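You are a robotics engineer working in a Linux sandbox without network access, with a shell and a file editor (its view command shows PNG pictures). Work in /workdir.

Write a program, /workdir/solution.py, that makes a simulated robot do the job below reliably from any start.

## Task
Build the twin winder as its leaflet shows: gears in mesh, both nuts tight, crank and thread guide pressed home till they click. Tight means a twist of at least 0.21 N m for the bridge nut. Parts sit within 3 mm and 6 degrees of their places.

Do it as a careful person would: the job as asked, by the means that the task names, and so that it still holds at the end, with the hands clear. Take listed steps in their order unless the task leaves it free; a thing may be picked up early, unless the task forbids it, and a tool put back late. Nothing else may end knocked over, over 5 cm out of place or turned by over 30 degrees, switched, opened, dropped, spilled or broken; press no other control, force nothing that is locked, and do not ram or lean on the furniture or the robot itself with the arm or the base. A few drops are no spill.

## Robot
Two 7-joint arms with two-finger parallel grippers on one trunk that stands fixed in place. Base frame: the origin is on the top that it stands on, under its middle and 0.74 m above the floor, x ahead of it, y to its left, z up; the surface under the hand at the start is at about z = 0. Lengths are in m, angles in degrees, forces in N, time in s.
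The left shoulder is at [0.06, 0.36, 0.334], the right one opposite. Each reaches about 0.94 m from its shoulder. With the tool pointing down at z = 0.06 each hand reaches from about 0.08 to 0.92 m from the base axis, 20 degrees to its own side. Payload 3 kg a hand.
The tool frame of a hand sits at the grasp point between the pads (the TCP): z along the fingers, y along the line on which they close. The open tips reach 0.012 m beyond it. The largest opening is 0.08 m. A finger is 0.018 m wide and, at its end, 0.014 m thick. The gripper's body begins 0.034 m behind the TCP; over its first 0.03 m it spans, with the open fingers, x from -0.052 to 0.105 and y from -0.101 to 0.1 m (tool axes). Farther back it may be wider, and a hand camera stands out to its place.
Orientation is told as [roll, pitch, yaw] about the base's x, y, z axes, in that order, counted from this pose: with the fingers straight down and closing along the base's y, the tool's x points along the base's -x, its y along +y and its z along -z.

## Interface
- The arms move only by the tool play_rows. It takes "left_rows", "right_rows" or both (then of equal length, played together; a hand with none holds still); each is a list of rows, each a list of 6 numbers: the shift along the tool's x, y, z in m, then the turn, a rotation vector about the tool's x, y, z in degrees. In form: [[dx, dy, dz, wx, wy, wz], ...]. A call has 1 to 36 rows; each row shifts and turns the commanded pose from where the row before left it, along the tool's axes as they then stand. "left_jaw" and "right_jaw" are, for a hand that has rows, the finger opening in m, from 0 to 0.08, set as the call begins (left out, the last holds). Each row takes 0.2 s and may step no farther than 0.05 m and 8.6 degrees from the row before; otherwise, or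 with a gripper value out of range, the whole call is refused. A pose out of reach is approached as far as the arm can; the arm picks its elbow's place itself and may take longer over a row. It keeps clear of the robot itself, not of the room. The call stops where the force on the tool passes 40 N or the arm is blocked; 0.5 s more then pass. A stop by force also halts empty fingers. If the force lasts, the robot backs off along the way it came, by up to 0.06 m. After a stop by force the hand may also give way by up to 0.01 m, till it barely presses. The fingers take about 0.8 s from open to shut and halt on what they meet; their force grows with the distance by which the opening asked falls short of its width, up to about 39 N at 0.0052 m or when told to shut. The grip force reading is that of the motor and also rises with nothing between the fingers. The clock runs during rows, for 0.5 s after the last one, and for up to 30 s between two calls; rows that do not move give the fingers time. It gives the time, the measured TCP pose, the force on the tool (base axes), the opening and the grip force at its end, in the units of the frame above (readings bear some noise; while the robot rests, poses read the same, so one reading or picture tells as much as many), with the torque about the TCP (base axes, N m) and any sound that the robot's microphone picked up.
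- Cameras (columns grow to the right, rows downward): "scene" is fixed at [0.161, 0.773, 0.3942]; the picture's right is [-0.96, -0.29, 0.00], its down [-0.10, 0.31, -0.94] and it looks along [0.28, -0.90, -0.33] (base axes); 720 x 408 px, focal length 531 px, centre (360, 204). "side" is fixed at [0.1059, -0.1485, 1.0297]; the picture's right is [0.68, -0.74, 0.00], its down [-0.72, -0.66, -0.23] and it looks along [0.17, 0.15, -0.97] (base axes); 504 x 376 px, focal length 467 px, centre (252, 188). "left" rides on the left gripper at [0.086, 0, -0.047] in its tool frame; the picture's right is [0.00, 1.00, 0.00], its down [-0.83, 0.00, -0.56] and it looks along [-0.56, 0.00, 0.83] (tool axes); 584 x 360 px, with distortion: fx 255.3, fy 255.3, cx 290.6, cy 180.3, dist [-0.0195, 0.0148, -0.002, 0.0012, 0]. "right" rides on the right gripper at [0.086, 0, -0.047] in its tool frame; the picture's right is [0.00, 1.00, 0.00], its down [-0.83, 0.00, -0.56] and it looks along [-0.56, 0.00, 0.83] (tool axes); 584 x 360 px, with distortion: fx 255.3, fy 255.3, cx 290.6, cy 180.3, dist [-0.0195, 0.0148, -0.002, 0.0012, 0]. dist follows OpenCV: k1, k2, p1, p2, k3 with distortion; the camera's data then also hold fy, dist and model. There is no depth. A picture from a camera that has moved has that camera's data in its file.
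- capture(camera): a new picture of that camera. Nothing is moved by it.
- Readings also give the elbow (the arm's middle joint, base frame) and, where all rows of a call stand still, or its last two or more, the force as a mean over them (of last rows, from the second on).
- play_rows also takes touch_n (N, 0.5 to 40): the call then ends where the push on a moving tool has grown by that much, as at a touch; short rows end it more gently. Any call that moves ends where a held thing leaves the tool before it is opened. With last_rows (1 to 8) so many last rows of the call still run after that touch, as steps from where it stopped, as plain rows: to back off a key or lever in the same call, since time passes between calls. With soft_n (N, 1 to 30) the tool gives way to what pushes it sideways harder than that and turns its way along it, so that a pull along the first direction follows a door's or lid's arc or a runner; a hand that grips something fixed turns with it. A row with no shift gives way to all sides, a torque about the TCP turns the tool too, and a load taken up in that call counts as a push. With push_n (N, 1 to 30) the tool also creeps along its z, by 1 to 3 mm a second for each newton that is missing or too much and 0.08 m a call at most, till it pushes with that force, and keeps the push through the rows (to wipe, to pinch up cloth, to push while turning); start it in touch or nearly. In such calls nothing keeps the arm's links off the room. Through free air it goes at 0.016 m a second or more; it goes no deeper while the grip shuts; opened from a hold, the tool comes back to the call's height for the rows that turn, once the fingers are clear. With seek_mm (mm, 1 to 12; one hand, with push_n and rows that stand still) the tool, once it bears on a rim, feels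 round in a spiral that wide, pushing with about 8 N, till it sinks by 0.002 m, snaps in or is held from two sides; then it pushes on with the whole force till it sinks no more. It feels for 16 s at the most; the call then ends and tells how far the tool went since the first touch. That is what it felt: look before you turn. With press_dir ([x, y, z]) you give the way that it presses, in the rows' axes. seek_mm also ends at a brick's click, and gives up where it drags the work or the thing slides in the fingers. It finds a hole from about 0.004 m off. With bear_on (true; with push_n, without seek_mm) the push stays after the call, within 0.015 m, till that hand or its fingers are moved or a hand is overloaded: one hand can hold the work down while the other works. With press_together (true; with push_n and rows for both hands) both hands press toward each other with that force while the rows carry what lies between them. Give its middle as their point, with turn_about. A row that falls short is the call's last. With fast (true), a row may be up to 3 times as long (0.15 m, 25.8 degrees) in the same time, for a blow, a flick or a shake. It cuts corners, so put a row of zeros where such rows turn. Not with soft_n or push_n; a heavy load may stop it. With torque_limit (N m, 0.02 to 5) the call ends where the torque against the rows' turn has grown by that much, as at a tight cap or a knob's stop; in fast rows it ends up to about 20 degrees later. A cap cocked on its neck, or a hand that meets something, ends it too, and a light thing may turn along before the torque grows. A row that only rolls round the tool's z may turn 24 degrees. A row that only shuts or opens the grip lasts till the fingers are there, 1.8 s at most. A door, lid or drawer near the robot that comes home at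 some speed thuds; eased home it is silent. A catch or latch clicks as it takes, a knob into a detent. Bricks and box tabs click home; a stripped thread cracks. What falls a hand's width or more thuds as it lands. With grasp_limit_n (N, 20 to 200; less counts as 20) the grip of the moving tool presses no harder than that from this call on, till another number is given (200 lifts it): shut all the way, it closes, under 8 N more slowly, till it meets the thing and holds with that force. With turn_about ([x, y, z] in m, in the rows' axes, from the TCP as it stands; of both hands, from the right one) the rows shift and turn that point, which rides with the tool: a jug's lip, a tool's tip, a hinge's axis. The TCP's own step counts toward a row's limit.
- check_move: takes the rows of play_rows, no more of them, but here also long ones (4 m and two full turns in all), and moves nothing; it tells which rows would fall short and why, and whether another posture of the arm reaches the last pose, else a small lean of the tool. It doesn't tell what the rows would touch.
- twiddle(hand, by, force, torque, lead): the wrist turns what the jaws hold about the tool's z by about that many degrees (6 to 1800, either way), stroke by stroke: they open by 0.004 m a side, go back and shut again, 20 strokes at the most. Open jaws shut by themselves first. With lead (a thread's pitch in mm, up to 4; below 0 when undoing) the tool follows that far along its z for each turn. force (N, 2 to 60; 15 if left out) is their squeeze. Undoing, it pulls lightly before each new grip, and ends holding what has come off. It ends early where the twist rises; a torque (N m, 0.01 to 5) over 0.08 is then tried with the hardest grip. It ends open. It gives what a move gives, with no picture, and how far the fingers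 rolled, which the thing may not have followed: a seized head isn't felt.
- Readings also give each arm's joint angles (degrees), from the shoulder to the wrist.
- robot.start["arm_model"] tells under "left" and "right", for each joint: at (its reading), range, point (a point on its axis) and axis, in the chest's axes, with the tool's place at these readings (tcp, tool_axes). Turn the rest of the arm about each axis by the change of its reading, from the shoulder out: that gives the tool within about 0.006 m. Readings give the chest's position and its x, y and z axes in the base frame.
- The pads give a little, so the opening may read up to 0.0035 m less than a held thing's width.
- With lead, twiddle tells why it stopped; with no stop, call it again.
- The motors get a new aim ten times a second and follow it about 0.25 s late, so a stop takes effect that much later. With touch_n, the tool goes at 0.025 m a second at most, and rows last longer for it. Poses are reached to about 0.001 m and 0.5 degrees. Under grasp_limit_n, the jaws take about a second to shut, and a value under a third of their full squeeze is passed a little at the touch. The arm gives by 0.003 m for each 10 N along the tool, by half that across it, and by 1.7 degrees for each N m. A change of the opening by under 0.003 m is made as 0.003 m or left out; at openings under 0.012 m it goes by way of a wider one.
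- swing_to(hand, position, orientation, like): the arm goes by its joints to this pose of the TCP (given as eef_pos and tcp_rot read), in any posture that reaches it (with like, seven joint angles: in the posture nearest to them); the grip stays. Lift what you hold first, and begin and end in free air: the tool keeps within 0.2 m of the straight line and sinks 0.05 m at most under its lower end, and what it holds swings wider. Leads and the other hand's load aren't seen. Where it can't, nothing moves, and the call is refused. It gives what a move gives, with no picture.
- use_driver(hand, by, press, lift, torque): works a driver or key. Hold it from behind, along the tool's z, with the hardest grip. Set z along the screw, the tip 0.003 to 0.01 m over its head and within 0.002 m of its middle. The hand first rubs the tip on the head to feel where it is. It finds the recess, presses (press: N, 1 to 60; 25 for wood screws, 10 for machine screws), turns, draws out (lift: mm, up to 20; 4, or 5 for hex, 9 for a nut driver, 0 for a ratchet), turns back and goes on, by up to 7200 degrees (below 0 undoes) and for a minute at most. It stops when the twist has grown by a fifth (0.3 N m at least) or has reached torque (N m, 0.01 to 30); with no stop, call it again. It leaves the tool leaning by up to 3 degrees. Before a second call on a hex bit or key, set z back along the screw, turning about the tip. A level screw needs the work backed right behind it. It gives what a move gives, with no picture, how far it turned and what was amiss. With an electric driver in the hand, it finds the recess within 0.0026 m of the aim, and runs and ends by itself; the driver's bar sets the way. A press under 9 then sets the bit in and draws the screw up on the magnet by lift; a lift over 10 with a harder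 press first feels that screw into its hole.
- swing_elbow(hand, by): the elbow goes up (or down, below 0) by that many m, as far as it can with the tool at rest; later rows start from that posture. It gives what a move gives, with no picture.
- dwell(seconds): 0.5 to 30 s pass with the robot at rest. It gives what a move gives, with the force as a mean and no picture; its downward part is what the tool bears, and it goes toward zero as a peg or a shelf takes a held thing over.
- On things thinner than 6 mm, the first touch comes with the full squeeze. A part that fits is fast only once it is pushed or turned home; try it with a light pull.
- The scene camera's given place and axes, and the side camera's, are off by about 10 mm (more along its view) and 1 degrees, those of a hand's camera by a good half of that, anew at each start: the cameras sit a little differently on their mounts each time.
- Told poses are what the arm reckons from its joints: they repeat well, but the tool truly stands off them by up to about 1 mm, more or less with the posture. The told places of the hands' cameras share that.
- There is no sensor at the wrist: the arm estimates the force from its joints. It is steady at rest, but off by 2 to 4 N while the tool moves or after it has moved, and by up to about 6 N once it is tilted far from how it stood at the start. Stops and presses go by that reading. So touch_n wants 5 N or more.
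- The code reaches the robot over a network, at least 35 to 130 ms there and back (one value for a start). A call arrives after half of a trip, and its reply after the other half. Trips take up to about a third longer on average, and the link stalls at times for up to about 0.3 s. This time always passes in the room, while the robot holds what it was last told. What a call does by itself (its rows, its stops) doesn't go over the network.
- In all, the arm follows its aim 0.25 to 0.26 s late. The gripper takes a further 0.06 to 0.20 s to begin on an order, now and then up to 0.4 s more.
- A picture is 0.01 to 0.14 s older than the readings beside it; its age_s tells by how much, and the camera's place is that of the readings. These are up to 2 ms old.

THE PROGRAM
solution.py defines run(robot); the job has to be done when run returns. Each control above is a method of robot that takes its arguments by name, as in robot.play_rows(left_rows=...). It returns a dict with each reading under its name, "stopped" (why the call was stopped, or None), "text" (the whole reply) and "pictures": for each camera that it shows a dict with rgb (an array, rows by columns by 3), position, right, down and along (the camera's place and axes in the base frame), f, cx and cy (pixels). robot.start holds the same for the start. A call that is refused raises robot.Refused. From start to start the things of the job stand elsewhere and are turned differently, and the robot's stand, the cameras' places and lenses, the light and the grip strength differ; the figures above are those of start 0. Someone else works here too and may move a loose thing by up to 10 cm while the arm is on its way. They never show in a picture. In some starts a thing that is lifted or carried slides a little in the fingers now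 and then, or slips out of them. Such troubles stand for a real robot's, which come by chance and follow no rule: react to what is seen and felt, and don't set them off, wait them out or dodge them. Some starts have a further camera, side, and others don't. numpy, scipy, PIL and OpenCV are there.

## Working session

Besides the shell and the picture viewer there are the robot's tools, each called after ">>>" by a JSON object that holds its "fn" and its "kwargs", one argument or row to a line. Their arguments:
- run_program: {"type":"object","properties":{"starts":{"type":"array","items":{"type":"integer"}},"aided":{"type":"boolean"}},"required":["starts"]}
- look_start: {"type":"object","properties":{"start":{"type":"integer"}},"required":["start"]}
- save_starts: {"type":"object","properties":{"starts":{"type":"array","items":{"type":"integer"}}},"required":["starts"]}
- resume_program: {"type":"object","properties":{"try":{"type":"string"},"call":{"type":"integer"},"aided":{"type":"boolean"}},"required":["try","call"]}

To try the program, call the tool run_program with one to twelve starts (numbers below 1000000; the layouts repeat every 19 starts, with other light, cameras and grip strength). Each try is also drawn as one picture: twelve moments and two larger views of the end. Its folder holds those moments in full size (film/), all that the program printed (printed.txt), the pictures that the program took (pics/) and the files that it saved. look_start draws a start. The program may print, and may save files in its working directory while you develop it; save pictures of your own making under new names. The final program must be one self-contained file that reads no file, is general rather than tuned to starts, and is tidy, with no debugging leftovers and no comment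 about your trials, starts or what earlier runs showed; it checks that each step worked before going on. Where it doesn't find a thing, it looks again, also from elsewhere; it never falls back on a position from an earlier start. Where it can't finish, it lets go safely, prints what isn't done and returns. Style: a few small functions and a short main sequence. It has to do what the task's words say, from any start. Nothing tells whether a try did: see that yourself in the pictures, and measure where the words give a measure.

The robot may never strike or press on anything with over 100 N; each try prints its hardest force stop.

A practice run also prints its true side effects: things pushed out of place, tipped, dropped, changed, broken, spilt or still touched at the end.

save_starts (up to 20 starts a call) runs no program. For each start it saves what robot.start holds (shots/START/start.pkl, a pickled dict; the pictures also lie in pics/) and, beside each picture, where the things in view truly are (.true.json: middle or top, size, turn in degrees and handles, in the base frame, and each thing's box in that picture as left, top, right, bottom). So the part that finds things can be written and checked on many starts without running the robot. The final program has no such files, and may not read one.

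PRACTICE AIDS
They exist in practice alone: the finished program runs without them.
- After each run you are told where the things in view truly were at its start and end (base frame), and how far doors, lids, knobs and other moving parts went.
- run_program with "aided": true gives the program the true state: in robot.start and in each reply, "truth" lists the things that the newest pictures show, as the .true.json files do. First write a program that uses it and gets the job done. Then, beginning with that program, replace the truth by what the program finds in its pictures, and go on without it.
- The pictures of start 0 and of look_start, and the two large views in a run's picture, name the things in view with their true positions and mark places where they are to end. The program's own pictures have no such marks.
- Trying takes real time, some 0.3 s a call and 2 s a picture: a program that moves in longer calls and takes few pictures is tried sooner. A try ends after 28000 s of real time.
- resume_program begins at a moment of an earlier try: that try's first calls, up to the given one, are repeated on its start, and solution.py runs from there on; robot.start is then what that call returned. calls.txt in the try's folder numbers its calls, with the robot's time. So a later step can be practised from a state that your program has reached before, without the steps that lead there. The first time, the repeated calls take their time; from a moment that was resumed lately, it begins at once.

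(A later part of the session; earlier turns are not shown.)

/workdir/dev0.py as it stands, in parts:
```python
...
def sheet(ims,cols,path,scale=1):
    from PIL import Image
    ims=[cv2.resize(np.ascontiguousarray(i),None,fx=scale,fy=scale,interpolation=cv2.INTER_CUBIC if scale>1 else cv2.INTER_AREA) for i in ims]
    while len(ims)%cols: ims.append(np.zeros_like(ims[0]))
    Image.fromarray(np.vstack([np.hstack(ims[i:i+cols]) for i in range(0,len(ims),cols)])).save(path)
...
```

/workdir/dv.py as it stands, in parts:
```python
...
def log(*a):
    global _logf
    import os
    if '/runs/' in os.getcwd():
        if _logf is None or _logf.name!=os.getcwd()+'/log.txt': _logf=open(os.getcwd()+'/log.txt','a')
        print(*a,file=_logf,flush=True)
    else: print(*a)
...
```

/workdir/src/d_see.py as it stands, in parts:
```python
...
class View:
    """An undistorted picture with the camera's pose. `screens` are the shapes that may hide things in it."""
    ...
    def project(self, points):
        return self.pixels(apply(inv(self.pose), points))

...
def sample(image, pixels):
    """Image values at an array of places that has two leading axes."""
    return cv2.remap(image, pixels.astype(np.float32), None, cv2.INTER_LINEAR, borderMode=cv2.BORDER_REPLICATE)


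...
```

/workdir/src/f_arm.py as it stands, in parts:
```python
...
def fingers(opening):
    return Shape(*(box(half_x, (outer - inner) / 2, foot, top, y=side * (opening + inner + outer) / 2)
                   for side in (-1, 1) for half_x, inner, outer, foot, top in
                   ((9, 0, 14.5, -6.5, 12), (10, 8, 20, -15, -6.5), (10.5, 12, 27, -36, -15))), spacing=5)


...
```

>>> {"fn": "run_program", "kwargs": {
  "starts": [0,1,2]
}}

```text
start 0: the program ran to its end; ended at 98 s after 65 calls; force stops 0; side effects: none; picture: runs/007_start0/film.png
truly, at the start (base frame, m): brass bush middle [0.237, 0.097, 0.018], turned -170.0 degrees; brass bush middle [0.356, 0.144, 0.018], turned -28.0 degrees; brass bush middle [0.49, 0.182, 0.018], turned -140.0 degrees; brass bush middle [0.431, 0.164, 0.018], turned 70.0 degrees; big gear middle [0.151, 0.09, 0.04], turned 75.0 degrees; spindle gear middle [0.15, 0.214, 0.01], turned 135.0 degrees; idler gear middle [0.306, 0.302, 0.034], turned 12.0 degrees; spindle gear middle [0.505, 0.267, 0.033], turned -168.0 degrees; bridge bar middle [0.465, -0.02, 0.023], turned -90.0 degrees; spacer tube middle [0.239, -0.09, 0.025], turned 31.0 degrees; red thread bobbin middle [0.295, -0.25, 0.016], turned -90.0 degrees; red thread reel middle [0.248, -0.396, 0.024], turned 43.0 degrees; spacer tube middle [0.295, -0.185, 0.025], turned -90.0 degrees; green thread bobbin middle [0.184, -0.314, 0.012], turned 102.0 degrees; green thread reel middle [0.312, -0.412, 0.015], turned -177.0 degrees; bridge nut middle [0.344, -0.208, 0.016], turned 41.0 degrees
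truly, at the end (base frame, m): brass bush middle [0.237, 0.097, 0.018], turned -170.0 degrees; brass bush middle [0.356, 0.144, 0.018], turned -28.0 degrees; brass bush middle [0.49, 0.182, 0.018], turned -140.0 degrees; brass bush middle [0.431, 0.164, 0.018], turned 70.0 degrees; big gear middle [0.151, 0.09, 0.04], turned 75.0 degrees; spindle gear middle [0.15, 0.214, 0.01], turned 135.0 degrees; idler gear middle [0.306, 0.302, 0.034], turned 12.0 degrees; spindle gear middle [0.505, 0.267, 0.033], turned -168.0 degrees; bridge bar middle [0.465, -0.02, 0.023], turned -90.0 degrees; spacer tube middle [0.239, -0.09, 0.025], turned 31.0 degrees; red thread bobbin middle [0.295, -0.25, 0.016], turned -90.0 degrees; red thread reel middle [0.248, -0.396, 0.024], turned 43.0 degrees; spacer tube middle [0.295, -0.185, 0.025], turned -90.0 degrees; green thread bobbin middle [0.184, -0.314, 0.012], turned 102.0 degrees; green thread reel middle [0.312, -0.412, 0.015], turned -177.0 degrees; bridge nut middle [0.344, -0.208, 0.016], turned 41.0 degrees

start 1: the program ran to its end; ended at 109 s after 65 calls; force stops 0; side effects: none; picture: runs/007_start1/film.png
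truly, at the start (base frame, m): brass bush middle [0.127, 0.193, 0.009], turned -65.0 degrees; brass bush middle [0.406, 0.132, 0.018], turned -83.0 degrees; brass bush middle [0.422, 0.083, 0.018], turned 74.0 degrees; brass bush middle [0.315, 0.127, 0.018], turned 14.0 degrees; big gear middle [0.212, 0.27, 0.049], turned -84.0 degrees; spindle gear middle [0.325, 0.213, 0.042], turned -25.0 degrees; idler gear middle [0.115, 0.084, 0.025], turned 174.0 degrees; spindle gear middle [0.432, 0.229, 0.042], turned 130.0 degrees; bridge bar middle [0.415, -0.07, 0.023], turned -90.0 degrees; spacer tube middle [0.097, -0.128, 0.016], turned 117.0 degrees; red thread bobbin middle [0.245, -0.3, 0.016], turned -90.0 degrees; red thread reel middle [0.212, -0.413, 0.033], turned 4.0 degrees; spacer tube middle [0.295, -0.283, 0.025], turned 44.0 degrees; green thread bobbin middle [0.18, -0.086, 0.016], turned -113.0 degrees; green thread reel middle [0.27, -0.365, 0.033], turned -90.0 degrees; bridge nut middle [0.31, -0.235, 0.016], turned -90.0 degrees
truly, at the end (base frame, m): brass bush middle [0.127, 0.193, 0.009], turned -65.0 degrees; brass bush middle [0.406, 0.132, 0.018], turned -83.0 degrees; brass bush middle [0.422, 0.083, 0.018], turned 74.0 degrees; brass bush middle [0.315, 0.127, 0.018], turned 14.0 degrees; big gear middle [0.212, 0.27, 0.049], turned -84.0 degrees; spindle gear middle [0.325, 0.213, 0.042], turned -25.0 degrees; idler gear middle [0.115, 0.084, 0.025], turned 174.0 degrees; spindle gear middle [0.432, 0.229, 0.042], turned 130.0 degrees; bridge bar middle [0.415, -0.07, 0.023], turned -90.0 degrees; spacer tube middle [0.097, -0.128, 0.016], turned 117.0 degrees; red thread bobbin middle [0.245, -0.3, 0.016], turned -90.0 degrees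; red thread reel middle [0.212, -0.413, 0.033], turned 4.0 degrees; spacer tube middle [0.295, -0.283, 0.025], turned 44.0 degrees; green thread bobbin middle [0.18, -0.086, 0.016], turned -113.0 degrees; green thread reel middle [0.27, -0.365, 0.033], turned -90.0 degrees; bridge nut middle [0.31, -0.235, 0.016], turned -90.0 degrees

start 2: the program ran to its end; ended at 97 s after 65 calls; force stops 0; side effects: none; picture: runs/007_start2/film.png
truly, at the start (base frame, m): brass bush middle [0.244, 0.044, 0.018], turned 140.0 degrees; brass bush middle [0.484, 0.204, 0.018], turned 130.0 degrees; brass bush middle [0.297, 0.148, 0.018], turned 36.0 degrees; brass bush middle [0.425, -0.142, 0.018], turned -48.0 degrees; big gear middle [0.163, 0.228, 0.04], turned 89.0 degrees; spindle gear middle [0.383, 0.318, 0.042], turned 52.0 degrees; idler gear middle [0.14, 0.128, 0.025], turned -56.0 degrees; spindle gear middle [0.452, 0.286, 0.042], turned 78.0 degrees; bridge bar middle [0.465, -0.02, 0.023], turned -90.0 degrees; spacer tube middle [0.212, -0.037, 0.025], turned -25.0 degrees; red thread bobbin middle [0.295, -0.25, 0.016], turned -90.0 degrees; red thread reel middle [0.25, -0.315, 0.033], turned -90.0 degrees; spacer tube middle [0.261, -0.185, 0.025], turned -113.0 degrees; green thread bobbin middle [0.183, -0.281, 0.012], turned -177.0 degrees; green thread reel middle [0.32, -0.371, 0.033], turned 111.0 degrees; bridge nut middle [0.356, -0.213, 0.016], turned -166.0 degrees
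truly, at the end (base frame, m): brass bush middle [0.244, 0.044, 0.018], turned 140.0 degrees; brass bush middle [0.484, 0.204, 0.018], turned 130.0 degrees; brass bush middle [0.297, 0.148, 0.018], turned 36.0 degrees; brass bush middle [0.425, -0.142, 0.018], turned -48.0 degrees; big gear middle [0.163, 0.228, 0.04], turned 89.0 degrees; spindle gear middle [0.383, 0.318, 0.042], turned 52.0 degrees; idler gear middle [0.14, 0.128, 0.025], turned -56.0 degrees; spindle gear middle [0.452, 0.286, 0.042], turned 78.0 degrees; bridge bar middle [0.465, -0.02, 0.023], turned -90.0 degrees; spacer tube middle [0.212, -0.037, 0.025], turned -25.0 degrees; red thread bobbin middle [0.295, -0.25, 0.016], turned -90.0 degrees; red thread reel middle [0.25, -0.315, 0.033], turned -90.0 degrees; spacer tube middle [0.261, -0.185, 0.025], turned -113.0 degrees; green thread bobbin middle [0.183, -0.281, 0.012], turned -177.0 degrees; green thread reel middle [0.32, -0.371, 0.033], turned 111.0 degrees; bridge nut middle [0.356, -0.213, 0.016], turned -166.0 degrees
```

```bash
cd /workdir && ls -d runs/* && tail -n 20 runs/00[789]*/log.txt; ls -l --time-style=full-iso runs/00[789]*/log.txt
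```

```text
runs/002_start0
runs/003_start0
runs/004_start0
runs/005_start0
runs/006_start12
runs/007_start0
runs/007_start1
runs/007_start2
==> runs/007_start0/log.txt <==
rough (338.4732666015625, -15.439361572265625) (122.67613220214844, 246.86012268066406) 0.18196620047092438
left [-2.65  3.22 18.39 -0.25  0.11  0.24] [339.13 -20.29   0.73  -0.04   0.1    0.  ] 20.6 23.590825080871582
15 51.9 56.98812389373779
right [-3.5   1.64 -6.85 -0.17  0.34 -0.44] [340.12 -19.73  -0.36  -0.02   0.01  -0.05] 70.2 78.21597218513489
15 98.4 110.13433623313904

==> runs/007_start1/log.txt <==
rough (287.2320251464844, -74.97669982910156) (240.6133575439453, 119.16504669189453) 89.87128448486328
left [ 3.04 -4.26  3.43 -0.22  0.2   0.07] [290.29 -69.89   0.67  -0.03  -0.06   0.04] 27.4 27.941584825515747
15 55.8 57.90637993812561
right [-2.82  0.25 -0.84  0.52  0.36 -0.69] [290.48 -68.87   0.03   0.05  -0.16   0.33] 81.0 83.85388898849487
15 109.0 113.44930696487427

==> runs/007_start2/log.txt <==
rough (337.2389831542969, -17.50482177734375) (238.5742950439453, 118.48200225830078) 89.99681854248047
left [ 0.92  3.2   3.92 -0.05 -0.01  0.1 ] [339.97 -19.78   0.61   0.04  -0.03  -0.16] 19.6 21.178597450256348
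15 50.2 52.05524945259094
right [-1.67 -3.68 -2.26  0.33  0.01 -0.37] [339.99 -20.29   1.25  -0.03  -0.04   0.02] 69.0 73.10367894172668
15 97.4 103.37094521522522
-rw-r--r-- 1 agent agent 383 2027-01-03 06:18:30.773518335 +0000 runs/007_start0/log.txt
-rw-r--r-- 1 agent agent 380 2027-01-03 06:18:33.049518232 +0000 runs/007_start1/log.txt
-rw-r--r-- 1 agent agent 379 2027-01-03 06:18:23.641518655 +0000 runs/007_start2/log.txt
```

>>> {"fn": "run_program", "kwargs": {
  "starts": [3,4,5,6,7,8,9,10,11,12,13,14]
}}

```text
start 3: the program ran to its end; ended at 102 s after 65 calls; force stops 0; side effects: none; picture: runs/008_start3/film.png
truly, at the start (base frame, m): brass bush middle [0.362, 0.304, 0.018], turned 78.0 degrees; brass bush middle [0.363, 0.125, 0.018], turned 36.0 degrees; brass bush middle [0.452, 0.146, 0.018], turned -68.0 degrees; brass bush middle [0.494, 0.184, 0.018], turned 3.0 degrees; big gear middle [0.199, 0.083, 0.049], turned -76.0 degrees; spindle gear middle [0.184, 0.178, 0.033], turned 154.0 degrees; idler gear middle [0.17, 0.279, 0.025], turned 139.0 degrees; spindle gear middle [0.497, 0.244, 0.042], turned 51.0 degrees; bridge bar middle [0.465, -0.02, 0.023], turned -90.0 degrees; spacer tube middle [0.202, -0.109, 0.025], turned 109.0 degrees; red thread bobbin middle [0.295, -0.25, 0.016], turned -90.0 degrees; red thread reel middle [0.268, -0.32, 0.033], turned -114.0 degrees; spacer tube middle [0.281, -0.165, 0.025], turned 145.0 degrees; green thread bobbin middle [0.068, -0.214, 0.007], turned 29.0 degrees; green thread reel middle [0.273, -0.417, 0.015], turned 5.0 degrees; bridge nut middle [0.36, -0.234, 0.016], turned -13.0 degrees
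truly, at the end (base frame, m): brass bush middle [0.362, 0.304, 0.018], turned 78.0 degrees; brass bush middle [0.363, 0.125, 0.018], turned 36.0 degrees; brass bush middle [0.452, 0.146, 0.018], turned -68.0 degrees; brass bush middle [0.494, 0.184, 0.018], turned 3.0 degrees; big gear middle [0.199, 0.083, 0.049], turned -76.0 degrees; spindle gear middle [0.184, 0.178, 0.033], turned 154.0 degrees; idler gear middle [0.17, 0.279, 0.025], turned 139.0 degrees; spindle gear middle [0.497, 0.244, 0.042], turned 51.0 degrees; bridge bar middle [0.465, -0.02, 0.023], turned -90.0 degrees; spacer tube middle [0.202, -0.109, 0.025], turned 109.0 degrees; red thread bobbin middle [0.295, -0.25, 0.016], turned -90.0 degrees; red thread reel middle [0.268, -0.32, 0.033], turned -114.0 degrees; spacer tube middle [0.281, -0.165, 0.025], turned 145.0 degrees; green thread bobbin middle [0.068, -0.214, 0.007], turned 29.0 degrees; green thread reel middle [0.273, -0.417, 0.015], turned 5.0 degrees; bridge nut middle [0.36, -0.234, 0.016], turned -13.0 degrees

start 4: the program ran to its end; ended at 101 s after 65 calls; force stops 0; side effects: none; picture: runs/008_start4/film.png
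truly, at the start (base frame, m): brass bush middle [0.233, 0.077, 0.018], turned 98.0 degrees; brass bush middle [0.491, 0.118, 0.018], turned -135.0 degrees; brass bush middle [0.32, 0.162, 0.018], turned 77.0 degrees; brass bush middle [0.426, 0.158, 0.018], turned -78.0 degrees; big gear middle [0.162, 0.228, 0.037], turned 22.0 degrees; spindle gear middle [0.383, 0.266, 0.042], turned 22.0 degrees; idler gear middle [0.179, 0.095, 0.025], turned 18.0 degrees; spindle gear middle [0.498, 0.27, 0.042], turned -118.0 degrees; bridge bar middle [0.465, -0.02, 0.023], turned -90.0 degrees; spacer tube middle [0.109, -0.059, 0.016], turned -127.0 degrees; red thread bobbin middle [0.295, -0.25, 0.016], turned -90.0 degrees; red thread reel middle [0.295, -0.327, 0.033], turned 12.0 degrees; spacer tube middle [0.289, -0.169, 0.025], turned -61.0 degrees; green thread bobbin middle [0.183, -0.316, 0.012], turned 78.0 degrees; green thread reel middle [0.298, -0.405, 0.024], turned -108.0 degrees; bridge nut middle [0.369, -0.221, 0.016], turned 159.0 degrees
truly, at the end (base frame, m): brass bush middle [0.233, 0.077, 0.018], turned 98.0 degrees; brass bush middle [0.491, 0.118, 0.018], turned -135.0 degrees; brass bush middle [0.32, 0.162, 0.018], turned 77.0 degrees; brass bush middle [0.426, 0.158, 0.018], turned -78.0 degrees; big gear middle [0.162, 0.228, 0.037], turned 22.0 degrees; spindle gear middle [0.383, 0.266, 0.042], turned 22.0 degrees; idler gear middle [0.179, 0.095, 0.025], turned 18.0 degrees; spindle gear middle [0.498, 0.27, 0.042], turned -118.0 degrees; bridge bar middle [0.465, -0.02, 0.023], turned -90.0 degrees; spacer tube middle [0.109, -0.059, 0.016], turned -127.0 degrees; red thread bobbin middle [0.295, -0.25, 0.016], turned -90.0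 degrees; red thread reel middle [0.295, -0.327, 0.033], turned 12.0 degrees; spacer tube middle [0.289, -0.169, 0.025], turned -61.0 degrees; green thread bobbin middle [0.183, -0.316, 0.012], turned 78.0 degrees; green thread reel middle [0.298, -0.405, 0.024], turned -108.0 degrees; bridge nut middle [0.369, -0.221, 0.016], turned 159.0 degrees

start 5: the program ran to its end; ended at 106 s after 66 calls; force stops 0; side effects: none; picture: runs/008_start5/film.png
truly, at the start (base frame, m): brass bush middle [0.348, 0.17, 0.018], turned -98.0 degrees; brass bush middle [0.329, 0.058, 0.018], turned -80.0 degrees; brass bush middle [0.287, 0.074, 0.018], turned 170.0 degrees; brass bush middle [0.248, 0.101, 0.018], turned -12.0 degrees; big gear middle [0.18, -0.101, 0.049], turned 5.0 degrees; spindle gear middle [0.202, 0.176, 0.042], turned 155.0 degrees; idler gear middle [0.097, -0.093, 0.025], turned 25.0 degrees; spindle gear middle [0.448, 0.159, 0.042], turned -77.0 degrees; bridge bar middle [0.415, -0.12, 0.023], turned -90.0 degrees; spacer tube middle [0.164, -0.452, 0.025], turned -6.0 degrees; red thread bobbin middle [0.245, -0.35, 0.016], turned -90.0 degrees; red thread reel middle [0.213, -0.42, 0.033], turned 151.0 degrees; spacer tube middle [0.335, -0.332, 0.025], turned -106.0 degrees; green thread bobbin middle [0.055, -0.221, 0.007], turned 27.0 degrees; green thread reel middle [0.268, -0.516, 0.015], turned 172.0 degrees; bridge nut middle [0.256, -0.3, 0.016], turned 130.0 degrees
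truly, at the end (base frame, m): brass bush middle [0.348, 0.17, 0.018], turned -98.0 degrees; brass bush middle [0.329, 0.058, 0.018], turned -80.0 degrees; brass bush middle [0.287, 0.074, 0.018], turned 170.0 degrees; brass bush middle [0.248, 0.101, 0.018], turned -12.0 degrees; big gear middle [0.18, -0.101, 0.049], turned 5.0 degrees; spindle gear middle [0.202, 0.176, 0.042], turned 155.0 degrees; idler gear middle [0.097, -0.093, 0.025], turned 25.0 degrees; spindle gear middle [0.448, 0.159, 0.042], turned -77.0 degrees; bridge bar middle [0.415, -0.12, 0.023], turned -90.0 degrees; spacer tube middle [0.164, -0.452, 0.025], turned -6.0 degrees; red thread bobbin middle [0.245, -0.35, 0.016], turned -90.0 degrees; red thread reel middle [0.213, -0.42, 0.033], turned 151.0 degrees; spacer tube middle [0.335, -0.332, 0.025], turned -106.0 degrees; green thread bobbin middle [0.055, -0.221, 0.007], turned 27.0 degrees; green thread reel middle [0.268, -0.516, 0.015], turned 172.0 degrees; bridge nut middle [0.256, -0.3, 0.016], turned 130.0 degrees

start 6: the program ran to its end; ended at 101 s after 65 calls; force stops 0; side effects: none; picture: runs/008_start6/film.png
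truly, at the start (base frame, m): brass bush middle [0.092, 0.12, 0.009], turned 70.0 degrees; brass bush middle [0.438, 0.155, 0.018], turned -19.0 degrees; brass bush middle [0.424, 0.091, 0.018], turned 112.0 degrees; brass bush middle [0.479, 0.14, 0.018], turned 63.0 degrees; big gear middle [0.246, 0.184, 0.046], turned 28.0 degrees; spindle gear middle [0.17, 0.239, 0.033], turned 21.0 degrees; idler gear middle [0.247, 0.3, 0.034], turned -177.0 degrees; spindle gear middle [0.531, 0.232, 0.01], turned 107.0 degrees; bridge bar middle [0.465, -0.02, 0.023], turned -90.0 degrees; spacer tube middle [0.24, -0.065, 0.025], turned 109.0 degrees; red thread bobbin middle [0.295, -0.25, 0.016], turned -90.0 degrees; red thread reel middle [0.309, -0.413, 0.015], turned 177.0 degrees; spacer tube middle [0.295, -0.185, 0.025], turned -90.0 degrees; green thread bobbin middle [0.139, -0.202, 0.007], turned 4.0 degrees; green thread reel middle [0.32, -0.315, 0.033], turned -90.0 degrees; bridge nut middle [0.36, -0.185, 0.016], turned -90.0 degrees
truly, at the end (base frame, m): brass bush middle [0.092, 0.12, 0.009], turned 70.0 degrees; brass bush middle [0.438, 0.155, 0.018], turned -19.0 degrees; brass bush middle [0.424, 0.091, 0.018], turned 112.0 degrees; brass bush middle [0.479, 0.14, 0.018], turned 63.0 degrees; big gear middle [0.246, 0.184, 0.046], turned 28.0 degrees; spindle gear middle [0.17, 0.239, 0.033], turned 21.0 degrees; idler gear middle [0.247, 0.3, 0.034], turned -177.0 degrees; spindle gear middle [0.531, 0.232, 0.01], turned 107.0 degrees; bridge bar middle [0.465, -0.02, 0.023], turned -90.0 degrees; spacer tube middle [0.24, -0.065, 0.025], turned 109.0 degrees; red thread bobbin middle [0.295, -0.25, 0.016], turned -90.0 degrees; red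 thread reel middle [0.309, -0.413, 0.015], turned 177.0 degrees; spacer tube middle [0.295, -0.185, 0.025], turned -90.0 degrees; green thread bobbin middle [0.139, -0.202, 0.007], turned 4.0 degrees; green thread reel middle [0.32, -0.315, 0.033], turned -90.0 degrees; bridge nut middle [0.36, -0.185, 0.016], turned -90.0 degrees

start 7: the program ran to its end; ended at 93 s after 65 calls; force stops 0; side effects: none; picture: runs/008_start7/film.png
truly, at the start (base frame, m): brass bush middle [0.197, 0.108, 0.018], turned 95.0 degrees; brass bush middle [0.29, 0.195, 0.018], turned -90.0 degrees; brass bush middle [0.424, 0.122, 0.018], turned 170.0 degrees; brass bush middle [0.398, 0.247, 0.018], turned 91.0 degrees; big gear middle [0.144, 0.228, 0.04], turned -2.0 degrees; spindle gear middle [0.227, 0.323, 0.042], turned 161.0 degrees; idler gear middle [0.392, 0.329, 0.034], turned 80.0 degrees; spindle gear middle [0.45, 0.35, 0.042], turned -154.0 degrees; bridge bar middle [0.465, 0.03, 0.023], turned -90.0 degrees; spacer tube middle [0.166, -0.241, 0.009], turned 87.0 degrees; red thread bobbin middle [0.295, -0.2, 0.016], turned -90.0 degrees; red thread reel middle [0.271, -0.311, 0.033], turned 71.0 degrees; spacer tube middle [0.28, -0.162, 0.025], turned -80.0 degrees; green thread bobbin middle [0.124, -0.088, 0.007], turned -85.0 degrees; green thread reel middle [0.32, -0.265, 0.033], turned -90.0 degrees; bridge nut middle [0.36, -0.135, 0.016], turned -90.0 degrees
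truly, at the end (base frame, m): brass bush middle [0.197, 0.108, 0.018], turned 95.0 degrees; brass bush middle [0.29, 0.195, 0.018], turned -90.0 degrees; brass bush middle [0.424, 0.122, 0.018], turned 170.0 degrees; brass bush middle [0.398, 0.247, 0.018], turned 91.0 degrees; big gear middle [0.144, 0.228, 0.04], turned -2.0 degrees; spindle gear middle [0.227, 0.323, 0.042], turned 161.0 degrees; idler gear middle [0.392, 0.329, 0.034], turned 80.0 degrees; spindle gear middle [0.45, 0.35, 0.042], turned -154.0 degrees; bridge bar middle [0.465, 0.03, 0.023], turned -90.0 degrees; spacer tube middle [0.166, -0.241, 0.009], turned 87.0 degrees; red thread bobbin middle [0.295, -0.2, 0.016], turned -90.0 degrees; red thread reel middle [0.271, -0.311, 0.033], turned 71.0 degrees; spacer tube middle [0.28, -0.162, 0.025], turned -80.0 degrees; green thread bobbin middle [0.124, -0.088, 0.007], turned -85.0 degrees; green thread reel middle [0.32, -0.265, 0.033], turned -90.0 degrees; bridge nut middle [0.36, -0.135, 0.016], turned -90.0 degrees

start 8: the program ran to its end; ended at 104 s after 65 calls; force stops 0; side effects: none; picture: runs/008_start8/film.png
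truly, at the start (base frame, m): brass bush middle [0.381, 0.3, 0.018], turned 66.0 degrees; brass bush middle [0.351, 0.131, 0.018], turned -86.0 degrees; brass bush middle [0.428, 0.164, 0.018], turned -124.0 degrees; brass bush middle [0.344, 0.164, 0.018], turned 50.0 degrees; big gear middle [0.184, 0.244, 0.04], turned -80.0 degrees; spindle gear middle [0.304, 0.316, 0.042], turned -28.0 degrees; idler gear middle [0.176, 0.004, 0.025], turned 127.0 degrees; spindle gear middle [0.472, 0.245, 0.042], turned -24.0 degrees; bridge bar middle [0.465, -0.02, 0.023], turned -90.0 degrees; spacer tube middle [0.093, -0.118, 0.016], turned 143.0 degrees; red thread bobbin middle [0.295, -0.25, 0.016], turned -90.0 degrees; red thread reel middle [0.275, -0.31, 0.033], turned -114.0 degrees; spacer tube middle [0.275, -0.192, 0.025], turned 154.0 degrees; green thread bobbin middle [0.123, -0.07, 0.007], turned 99.0 degrees; green thread reel middle [0.269, -0.377, 0.033], turned -107.0 degrees; bridge nut middle [0.36, -0.185, 0.016], turned -90.0 degrees
truly, at the end (base frame, m): brass bush middle [0.381, 0.3, 0.018], turned 66.0 degrees; brass bush middle [0.351, 0.131, 0.018], turned -86.0 degrees; brass bush middle [0.428, 0.164, 0.018], turned -124.0 degrees; brass bush middle [0.344, 0.164, 0.018], turned 50.0 degrees; big gear middle [0.184, 0.244, 0.04], turned -80.0 degrees; spindle gear middle [0.304, 0.316, 0.042], turned -28.0 degrees; idler gear middle [0.176, 0.004, 0.025], turned 127.0 degrees; spindle gear middle [0.472, 0.245, 0.042], turned -24.0 degrees; bridge bar middle [0.465, -0.02, 0.023], turned -90.0 degrees; spacer tube middle [0.093, -0.118, 0.016], turned 143.0 degrees; red thread bobbin middle [0.295, -0.25, 0.016], turned -90.0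 degrees; red thread reel middle [0.275, -0.31, 0.033], turned -114.0 degrees; spacer tube middle [0.275, -0.192, 0.025], turned 154.0 degrees; green thread bobbin middle [0.123, -0.07, 0.007], turned 99.0 degrees; green thread reel middle [0.269, -0.377, 0.033], turned -107.0 degrees; bridge nut middle [0.36, -0.185, 0.016], turned -90.0 degrees

start 9: the program ran to its end; ended at 97 s after 65 calls; force stops 0; side effects: none; picture: runs/008_start9/film.png
truly, at the start (base frame, m): brass bush middle [0.085, 0.133, 0.009], turned -119.0 degrees; brass bush middle [0.386, 0.155, 0.018], turned 95.0 degrees; brass bush middle [0.328, 0.182, 0.018], turned -116.0 degrees; brass bush middle [0.448, 0.172, 0.018], turned -84.0 degrees; big gear middle [0.144, 0.125, 0.04], turned -1.0 degrees; spindle gear middle [0.42, 0.306, 0.042], turned 60.0 degrees; idler gear middle [0.326, 0.291, 0.034], turned -176.0 degrees; spindle gear middle [0.489, 0.235, 0.042], turned 173.0 degrees; bridge bar middle [0.465, -0.02, 0.023], turned -90.0 degrees; spacer tube middle [0.162, -0.163, 0.016], turned -129.0 degrees; red thread bobbin middle [0.295, -0.25, 0.016], turned -90.0 degrees; red thread reel middle [0.296, -0.367, 0.033], turned 36.0 degrees; spacer tube middle [0.319, -0.193, 0.025], turned 147.0 degrees; green thread bobbin middle [0.192, -0.28, 0.016], turned -155.0 degrees; green thread reel middle [0.32, -0.315, 0.033], turned -90.0 degrees; bridge nut middle [0.377, -0.187, 0.016], turned 3.0 degrees
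truly, at the end (base frame, m): brass bush middle [0.085, 0.133, 0.009], turned -119.0 degrees; brass bush middle [0.386, 0.155, 0.018], turned 95.0 degrees; brass bush middle [0.328, 0.182, 0.018], turned -116.0 degrees; brass bush middle [0.448, 0.172, 0.018], turned -84.0 degrees; big gear middle [0.144, 0.125, 0.04], turned -1.0 degrees; spindle gear middle [0.42, 0.306, 0.042], turned 60.0 degrees; idler gear middle [0.326, 0.291, 0.034], turned -176.0 degrees; spindle gear middle [0.489, 0.235, 0.042], turned 173.0 degrees; bridge bar middle [0.465, -0.02, 0.023], turned -90.0 degrees; spacer tube middle [0.162, -0.163, 0.016], turned -129.0 degrees; red thread bobbin middle [0.295, -0.25, 0.016], turned -90.0 degrees; red thread reel middle [0.296, -0.367, 0.033], turned 36.0 degrees; spacer tube middle [0.319, -0.193, 0.025], turned 147.0 degrees; green thread bobbin middle [0.192, -0.28, 0.016], turned -155.0 degrees; green thread reel middle [0.32, -0.315, 0.033], turned -90.0 degrees; bridge nut middle [0.377, -0.187, 0.016], turned 3.0 degrees

start 10: the program ran to its end; ended at 103 s after 65 calls; force stops 0; side effects: none; picture: runs/008_start10/film.png
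truly, at the start (base frame, m): brass bush middle [0.153, 0.236, 0.009], turned 2.0 degrees; brass bush middle [0.34, 0.159, 0.018], turned 60.0 degrees; brass bush middle [0.487, 0.173, 0.018], turned -147.0 degrees; brass bush middle [0.425, 0.084, 0.018], turned 77.0 degrees; big gear middle [0.3, 0.29, 0.046], turned 53.0 degrees; spindle gear middle [0.178, 0.285, 0.033], turned 94.0 degrees; idler gear middle [0.152, 0.127, 0.025], turned -81.0 degrees; spindle gear middle [0.441, 0.278, 0.042], turned 151.0 degrees; bridge bar middle [0.465, -0.02, 0.023], turned -90.0 degrees; spacer tube middle [0.216, -0.066, 0.025], turned 129.0 degrees; red thread bobbin middle [0.295, -0.25, 0.016], turned -90.0 degrees; red thread reel middle [0.312, -0.402, 0.024], turned 175.0 degrees; spacer tube middle [0.277, -0.199, 0.025], turned -123.0 degrees; green thread bobbin middle [0.159, -0.251, 0.007], turned 21.0 degrees; green thread reel middle [0.333, -0.323, 0.033], turned 14.0 degrees; bridge nut middle [0.379, -0.234, 0.016], turned -105.0 degrees
truly, at the end (base frame, m): brass bush middle [0.153, 0.236, 0.009], turned 2.0 degrees; brass bush middle [0.34, 0.159, 0.018], turned 60.0 degrees; brass bush middle [0.487, 0.173, 0.018], turned -147.0 degrees; brass bush middle [0.425, 0.084, 0.018], turned 77.0 degrees; big gear middle [0.3, 0.29, 0.046], turned 53.0 degrees; spindle gear middle [0.178, 0.285, 0.033], turned 94.0 degrees; idler gear middle [0.152, 0.127, 0.025], turned -81.0 degrees; spindle gear middle [0.441, 0.278, 0.042], turned 151.0 degrees; bridge bar middle [0.465, -0.02, 0.023], turned -90.0 degrees; spacer tube middle [0.216, -0.066, 0.025], turned 129.0 degrees; red thread bobbin middle [0.295, -0.25, 0.016], turned -90.0 degrees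; red thread reel middle [0.312, -0.402, 0.024], turned 175.0 degrees; spacer tube middle [0.277, -0.199, 0.025], turned -123.0 degrees; green thread bobbin middle [0.159, -0.251, 0.007], turned 21.0 degrees; green thread reel middle [0.333, -0.323, 0.033], turned 14.0 degrees; bridge nut middle [0.379, -0.234, 0.016], turned -105.0 degrees

start 11: the program ran to its end; ended at 106 s after 65 calls; force stops 0; side effects: none; picture: runs/008_start11/film.png
truly, at the start (base frame, m): brass bush middle [0.124, 0.221, 0.008], turned 90.0 degrees; brass bush middle [0.296, 0.098, 0.018], turned -127.0 degrees; brass bush middle [0.373, 0.057, 0.018], turned 120.0 degrees; brass bush middle [0.341, 0.134, 0.018], turned -126.0 degrees; big gear middle [0.121, 0.128, 0.04], turned 57.0 degrees; spindle gear middle [0.376, 0.232, 0.042], turned 132.0 degrees; idler gear middle [0.24, 0.227, 0.03], turned -132.0 degrees; spindle gear middle [0.427, 0.165, 0.042], turned -50.0 degrees; bridge bar middle [0.415, -0.07, 0.023], turned -90.0 degrees; spacer tube middle [0.084, -0.158, 0.016], turned 110.0 degrees; red thread bobbin middle [0.245, -0.3, 0.016], turned -90.0 degrees; red thread reel middle [0.271, -0.47, 0.015], turned 175.0 degrees; spacer tube middle [0.222, -0.249, 0.025], turned -67.0 degrees; green thread bobbin middle [0.042, -0.12, 0.007], turned -165.0 degrees; green thread reel middle [0.215, -0.388, 0.033], turned -10.0 degrees; bridge nut middle [0.303, -0.277, 0.016], turned 2.0 degrees
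truly, at the end (base frame, m): brass bush middle [0.124, 0.221, 0.008], turned 90.0 degrees; brass bush middle [0.296, 0.098, 0.018], turned -127.0 degrees; brass bush middle [0.373, 0.057, 0.018], turned 120.0 degrees; brass bush middle [0.341, 0.134, 0.018], turned -126.0 degrees; big gear middle [0.121, 0.128, 0.04], turned 57.0 degrees; spindle gear middle [0.376, 0.232, 0.042], turned 132.0 degrees; idler gear middle [0.24, 0.227, 0.03], turned -132.0 degrees; spindle gear middle [0.427, 0.165, 0.042], turned -50.0 degrees; bridge bar middle [0.415, -0.07, 0.023], turned -90.0 degrees; spacer tube middle [0.084, -0.158, 0.016], turned 110.0 degrees; red thread bobbin middle [0.245, -0.3, 0.016], turned -90.0 degrees; red thread reel middle [0.271, -0.47, 0.015], turned 175.0 degrees; spacer tube middle [0.222, -0.249, 0.025], turned -67.0 degrees; green thread bobbin middle [0.042, -0.12, 0.007], turned -165.0 degrees; green thread reel middle [0.215, -0.388, 0.033], turned -10.0 degrees; bridge nut middle [0.303, -0.277, 0.016], turned 2.0 degrees

start 12: the program ran to its end; ended at 102 s after 65 calls; force stops 0; side effects: none; picture: runs/008_start12/film.png
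truly, at the start (base frame, m): brass bush middle [0.229, 0.293, 0.018], turned 7.0 degrees; brass bush middle [0.296, 0.189, 0.018], turned -73.0 degrees; brass bush middle [0.424, 0.185, 0.018], turned -113.0 degrees; brass bush middle [0.477, 0.187, 0.018], turned -151.0 degrees; big gear middle [0.292, 0.279, 0.049], turned 16.0 degrees; spindle gear middle [0.387, 0.313, 0.042], turned -75.0 degrees; idler gear middle [0.195, 0.14, 0.034], turned -39.0 degrees; spindle gear middle [0.442, 0.308, 0.042], turned 118.0 degrees; bridge bar middle [0.465, -0.02, 0.023], turned -90.0 degrees; spacer tube middle [0.176, -0.246, 0.016], turned 178.0 degrees; red thread bobbin middle [0.295, -0.25, 0.016], turned -90.0 degrees; red thread reel middle [0.29, -0.423, 0.015], turned -176.0 degrees; spacer tube middle [0.345, -0.228, 0.025], turned 117.0 degrees; green thread bobbin middle [0.138, -0.138, 0.007], turned 0.0 degrees; green thread reel middle [0.289, -0.332, 0.033], turned -53.0 degrees; bridge nut middle [0.36, -0.185, 0.016], turned -90.0 degrees
truly, at the end (base frame, m): brass bush middle [0.229, 0.293, 0.018], turned 7.0 degrees; brass bush middle [0.296, 0.189, 0.018], turned -73.0 degrees; brass bush middle [0.424, 0.185, 0.018], turned -113.0 degrees; brass bush middle [0.477, 0.187, 0.018], turned -151.0 degrees; big gear middle [0.292, 0.279, 0.049], turned 16.0 degrees; spindle gear middle [0.387, 0.313, 0.042], turned -75.0 degrees; idler gear middle [0.195, 0.14, 0.034], turned -39.0 degrees; spindle gear middle [0.442, 0.308, 0.042], turned 118.0 degrees; bridge bar middle [0.465, -0.02, 0.023], turned -90.0 degrees; spacer tube middle [0.176, -0.246, 0.016], turned 178.0 degrees; red thread bobbin middle [0.295, -0.25, 0.016], turned -90.0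 degrees; red thread reel middle [0.29, -0.423, 0.015], turned -176.0 degrees; spacer tube middle [0.345, -0.228, 0.025], turned 117.0 degrees; green thread bobbin middle [0.138, -0.138, 0.007], turned 0.0 degrees; green thread reel middle [0.289, -0.332, 0.033], turned -53.0 degrees; bridge nut middle [0.36, -0.185, 0.016], turned -90.0 degrees

start 13: the program ran to its end; ended at 94 s after 66 calls; force stops 0; side effects: none; picture: runs/008_start13/film.png
truly, at the start (base frame, m): brass bush middle [0.028, 0.155, 0.009], turned 95.0 degrees; brass bush middle [0.375, 0.243, 0.018], turned -89.0 degrees; brass bush middle [0.42, 0.218, 0.018], turned -80.0 degrees; brass bush middle [0.375, 0.129, 0.018], turned 162.0 degrees; big gear middle [0.197, 0.214, 0.049], turned -127.0 degrees; spindle gear middle [0.135, 0.132, 0.033], turned 75.0 degrees; idler gear middle [0.103, 0.181, 0.025], turned -3.0 degrees; spindle gear middle [0.485, 0.276, 0.01], turned -91.0 degrees; bridge bar middle [0.415, 0.03, 0.023], turned -90.0 degrees; spacer tube middle [0.15, -0.009, 0.025], turned 114.0 degrees; red thread bobbin middle [0.245, -0.2, 0.016], turned -90.0 degrees; red thread reel middle [0.205, -0.373, 0.015], turned 8.0 degrees; spacer tube middle [0.244, -0.151, 0.025], turned -52.0 degrees; green thread bobbin middle [0.186, -0.061, 0.016], turned 180.0 degrees; green thread reel middle [0.28, -0.299, 0.033], turned 24.0 degrees; bridge nut middle [0.31, -0.135, 0.016], turned -90.0 degrees
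truly, at the end (base frame, m): brass bush middle [0.028, 0.155, 0.009], turned 95.0 degrees; brass bush middle [0.375, 0.243, 0.018], turned -89.0 degrees; brass bush middle [0.42, 0.218, 0.018], turned -80.0 degrees; brass bush middle [0.375, 0.129, 0.018], turned 162.0 degrees; big gear middle [0.197, 0.214, 0.049], turned -127.0 degrees; spindle gear middle [0.135, 0.132, 0.033], turned 75.0 degrees; idler gear middle [0.103, 0.181, 0.025], turned -3.0 degrees; spindle gear middle [0.526, 0.361, 0.011], turned 80.0 degrees; bridge bar middle [0.415, 0.03, 0.023], turned -90.0 degrees; spacer tube middle [0.15, -0.009, 0.025], turned 114.0 degrees; red thread bobbin middle [0.245, -0.2, 0.016], turned -90.0 degrees; red thread reel middle [0.205, -0.373, 0.015], turned 8.0 degrees; spacer tube middle [0.244, -0.151, 0.025], turned -52.0 degrees; green thread bobbin middle [0.186, -0.061, 0.016], turned 180.0 degrees; green thread reel middle [0.28, -0.299, 0.033], turned 24.0 degrees; bridge nut middle [0.31, -0.135, 0.016], turned -90.0 degrees

start 14: the program ran to its end; ended at 98 s after 65 calls; force stops 0; side effects: none; picture: runs/008_start14/film.png
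truly, at the start (base frame, m): brass bush middle [0.234, 0.04, 0.018], turned 3.0 degrees; brass bush middle [0.426, 0.12, 0.018], turned 157.0 degrees; brass bush middle [0.424, -0.012, 0.018], turned -104.0 degrees; brass bush middle [0.39, 0.145, 0.018], turned -90.0 degrees; big gear middle [0.236, 0.305, 0.049], turned 91.0 degrees; spindle gear middle [0.178, 0.105, 0.033], turned 52.0 degrees; idler gear middle [0.143, 0.179, 0.015], turned -162.0 degrees; spindle gear middle [0.477, 0.214, 0.042], turned 139.0 degrees; bridge bar middle [0.465, -0.02, 0.023], turned -90.0 degrees; spacer tube middle [0.192, -0.213, 0.025], turned 140.0 degrees; red thread bobbin middle [0.295, -0.25, 0.016], turned -90.0 degrees; red thread reel middle [0.278, -0.371, 0.033], turned -126.0 degrees; spacer tube middle [0.295, -0.185, 0.025], turned -90.0 degrees; green thread bobbin middle [0.245, -0.074, 0.016], turned 136.0 degrees; green thread reel middle [0.32, -0.315, 0.033], turned -90.0 degrees; bridge nut middle [0.36, -0.185, 0.016], turned -90.0 degrees
truly, at the end (base frame, m): brass bush middle [0.234, 0.04, 0.018], turned 3.0 degrees; brass bush middle [0.426, 0.12, 0.018], turned 157.0 degrees; brass bush middle [0.424, -0.012, 0.018], turned -104.0 degrees; brass bush middle [0.39, 0.145, 0.018], turned -90.0 degrees; big gear middle [0.236, 0.305, 0.049], turned 91.0 degrees; spindle gear middle [0.178, 0.105, 0.033], turned 52.0 degrees; idler gear middle [0.143, 0.179, 0.015], turned -162.0 degrees; spindle gear middle [0.477, 0.214, 0.042], turned 139.0 degrees; bridge bar middle [0.465, -0.02, 0.023], turned -90.0 degrees; spacer tube middle [0.192, -0.213, 0.025], turned 140.0 degrees; red thread bobbin middle [0.295, -0.25, 0.016], turned -90.0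 degrees; red thread reel middle [0.278, -0.371, 0.033], turned -126.0 degrees; spacer tube middle [0.295, -0.185, 0.025], turned -90.0 degrees; green thread bobbin middle [0.245, -0.074, 0.016], turned 136.0 degrees; green thread reel middle [0.32, -0.315, 0.033], turned -90.0 degrees; bridge nut middle [0.36, -0.185, 0.016], turned -90.0 degrees
```

```bash
cd /workdir && for d in runs/008_*; do echo $d; grep -E "^(left|right|refused)" $d/log.txt | cut -c1-125; done
```

```text
runs/008_start10
left [ 1.84 -3.19 -8.5  -0.29 -0.04 -0.17] [340.07 -20.38   0.77  -0.04  -0.02   0.07] 23.0 26.37749195098877
right [-2.89 -3.28 -8.18 -0.14  0.73 -0.99] [340.83 -19.66  -0.48   0.21  -0.17   0.7 ] 73.5 82.75865769386292
runs/008_start11
left [ 6.14  0.8   2.44 -0.41  0.14 -0.34] [289.47 -69.89   0.06  -0.03   0.05  -0.25] 26.7 30.67738628387451
right [ -5.05   4.71 -10.32  -0.34  -0.18   0.09] [289.97 -69.93   1.46  -0.06   0.02  -0.21] 78.0 89.53946685791016
runs/008_start12
left [ 2.67 -5.96 -0.71 -0.26  0.22  0.06] [340.28 -19.9    0.01   0.07  -0.07  -0.03] 23.6 29.52684497833252
right [-3.29 -4.02 -8.37  1.27  0.12  0.12] [339.86 -20.15   1.4   -0.02  -0.04  -0.02] 73.4 86.36834812164307
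runs/008_start13
left [  4.98   4.86 -19.71  -0.49  -0.1   -0.26] [289.83  30.08   0.65   0.04   0.02   0.17] 21.4 26.252371549606323
right [ -1.74   1.45 -14.16  -0.35  -0.02   0.53] [289.87  30.35   0.87   0.02   0.02  -0.05] 67.7 83.48295974731445
runs/008_start14
left [ 1.18 -0.48 -6.84  0.2  -0.01 -0.11] [340.17 -20.13   0.76  -0.03  -0.03  -0.14] 21.5 26.667964935302734
right [  4.15   2.98 -17.16  -0.22  -0.66   0.26] [339.54 -20.28   0.81  -0.13  -0.03  -0.26] 70.1 83.84346270561218
runs/008_start3
left [ 6.45  4.51 -3.7   0.35  0.26 -0.31] [339.96 -20.14  -0.16   0.01  -0.02  -0.1 ] 21.0 25.83070659637451
right [-2.31  0.1  -3.64 -0.06 -0.3  -0.17] [339.88 -19.35   0.15   0.06  -0.02   0.14] 72.4 84.523934841156
runs/008_start4
left [ 3.61 -2.35  2.25 -0.21  0.19  0.15] [339.43 -19.46  -0.24   0.03   0.02   0.  ] 20.8 27.787697076797485
right [-3.56 -4.5   2.67  0.79  1.03 -0.13] [340.7  -19.33   0.54   0.07  -0.04   0.19] 72.7 84.44135999679565
runs/008_start5
left [ 1.84 -3.27  2.64  0.15 -0.55  0.23] [ 290.46 -120.3    -0.1    -0.11   -0.05   -0.06] 26.2 28.824223041534424
right [-1.36 -5.95 11.21 -0.31 -0.18 -0.43] [ 290.01 -120.29    0.93   -0.06   -0.06    0.17] 77.3 87.08696508407593
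runs/008_start6
left [ -1.34  -5.03 -10.8   -0.26   0.27  -0.12] [339.88 -20.07   0.87   0.03  -0.02  -0.09] 22.1 27.910686016082764
right [-4.58 -0.32 -1.81 -0.23 -0.15  1.16] [339.75 -20.05   0.58   0.01   0.    -0.52] 72.2 82.91584849357605
runs/008_start7
left [ 2.68  0.5   3.85 -0.59  0.5   0.34] [339.48  30.42   0.54   0.08   0.     0.31] 21.0 25.472002267837524
right [-0.56 -1.38  8.21 -0.43 -0.33  0.16] [340.39  30.26   0.78   0.01  -0.11  -0.01] 64.7 77.76403880119324
runs/008_start8
left [ 0.02 -4.68  4.11 -0.49  0.22 -0.29] [340.24 -20.33   0.28   0.01  -0.09  -0.2 ] 23.1 28.893051624298096
right [-4.83  4.75  9.13 -0.21  0.47 -0.28] [340.12 -19.74   1.51  -0.03  -0.05   0.06] 74.7 85.09931540489197
runs/008_start9
left [ 2.26  1.18 -1.24  0.72  0.13  0.31] [339.51 -19.72   0.93   0.09   0.14   0.14] 20.3 25.471710920333862
right [ 3.46 -6.37 -5.71 -0.04 -0.03 -0.  ] [339.69 -19.52   1.67   0.09   0.22  -0.07] 69.2 82.95406723022461
```

```bash
cd /workdir && cat > data.py <<'EOF'
from dv import *
import os
def runs(): return {int(d.split('start')[1]):d for d in sorted(glob.glob('/workdir/runs/0*')) if os.path.exists(d+'/survey.pkl')}
def mkview(d,E):
    v=View.__new__(View); v.rgb=d['rgb']; v.lens=d['lens']; v.told=d['told']; v.size=v.rgb.shape[1::-1]
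    v.log=np.log(cv2.GaussianBlur(v.rgb.astype(np.float32),(0,0),0.6)+40); v.pose=v.told@E
    v.screens=list(zip([fingers(80),TRUNK,FOOT,FOOT,PALM,fingers(80)],d['screens'])); return v
def survey(n):
    o=pickle.load(open(runs()[n]+'/survey.pkl','rb'))
    return {h:[mkview(d,o[h][0]) for d in o[h][2]] for h in o},o['right'][1]
def truth(n):
    best=[]
    for f in glob.glob(f'/workdir/shots/{n%19}/pics/*.true.json'):
        for t in json.load(open(f))['things']:
            if not any(b['centre']==t['centre'] for b in best): best.append(t)
    K={'brass bush':'bush','spacer tube':'spacer','bridge bar':'bar','bridge nut':'nut'}
    return [(K.get(t['name'],t['name'].replace('thread ','')),np.array(t['centre'])*1000,t['yaw'],t['tilt']) for t in best]
def ortho(v,z,x0=-40,x1=600,y0=-600,y1=480,k=1):
    X,Y=np.meshgrid(np.arange(x1,x0,-1/k),np.arange(y1,y0,-1/k),indexing='ij')
    px=v.project(np.dstack([X,Y,0*X+z]).reshape(-1,3)).reshape(*X.shape,2)
    ok=((px>0)&(px<np.array(v.size)-1)).all(-1)&~((px[...,1]>240)&(abs(px[...,0]-290)>90))
    return sample(v.rgb,px),ok
EOF
python3 - <<'EOF'
from data import *
V,T=survey(11)
V=V['left']+V['right']
sheet([v.rgb for v in V[6:15]+V[21:]],4,'v/a.png',.62)
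O=[ortho(v,9) for v in V]
a=np.array([np.where(ok[...,None],im,np.nan) for im,ok in O],np.float16)
import warnings; warnings.simplefilter('ignore')
m=np.nan_to_num(np.nanmedian(a[:,::1,::1],0)).astype(np.uint8)
cnt=sum(ok.astype(int) for _,ok in O)
print(cnt[::40,::40])
sheet([m],1,'v/b.png')
EOF
```

```text
[[ 1  1  1  1  1  1  2  4  4  5  2  2  2  3  3  3  4  4  6  6  6  3  1  1  1  1  1]
 [ 2  2  2  3  4  3  3  5  6  7  4  4  3  5  6  7  6  6  7  6  6  2  1  1  2  1  1]
 [ 2  2  2  2  4  4  4  5  6  6  6  8 10 13 10 11  8  7  7  6  3  2  2  2  1  2  2]
 [ 2  2  2  2  3  5  5  6  5  8 10 11 12 13 13 13 10  9  8  7  4  4  3  3  2  2  2]
 [ 2  2  3  3  4  5  5  7  8  9 14 12 13 13 14 15 14 13 12  7  6  4  3  3  3  3  3]
 [ 4  4  4  5  5  6  6  9  9 13 14 15 18 17 18 17 19 16 15 10  7  5  4  4  4  4  4]
 [ 5  5  5  5  5  7  8 12 12 14 17 19 19 18 18 19 19 19 16 15 12 10  9  7  6  5  5]
 [ 4  5  5  6  7  9 11 11 17 19 19 20 19 19 18 20 21 19 17 18 13 12 11 10 10  7  7]
 [ 4  6  7  8  9 10 11 12 17 19 20 21 19 21 22 20 22 21 18 18 13 11 11 11 10  8  8]
 [ 3  4  6  7  9 11 12 13 15 17 19 21 19 20 22 21 21 19 18 16 15 12 11 10  9  7  7]
 [ 3  5  6  7  8 10  9 11 14 17 19 20 20 21 22 21 21 19 17 14 14 10 10  9  8  8  7]
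 [ 5  5  5  6  7  7  9  9 13 15 17 17 21 20 20 22 20 18 17 13 11  9  8  8  8  7  5]
 [ 4  5  6  7  7  7  8 10 10 13 15 15 15 18 16 16 15 13 14 11 11  8  8  8  8  7  6]
 [ 5  6  6  7  7  6  9  9 10 12 13 14 13 14 15 12 11 11 10 11 10  9  8  8  7  7  6]
 [ 4  5  7  7  6  7  8  7  8  8 10 11 12 11 14 10  9  8  8 10  8  8  8  8  8  7  6]
 [ 4  4  6  5  5  6  7  7  7  8  9 10 11 10 11 10  9  8  9  8  7  7  7  8  7  7  6]]
```

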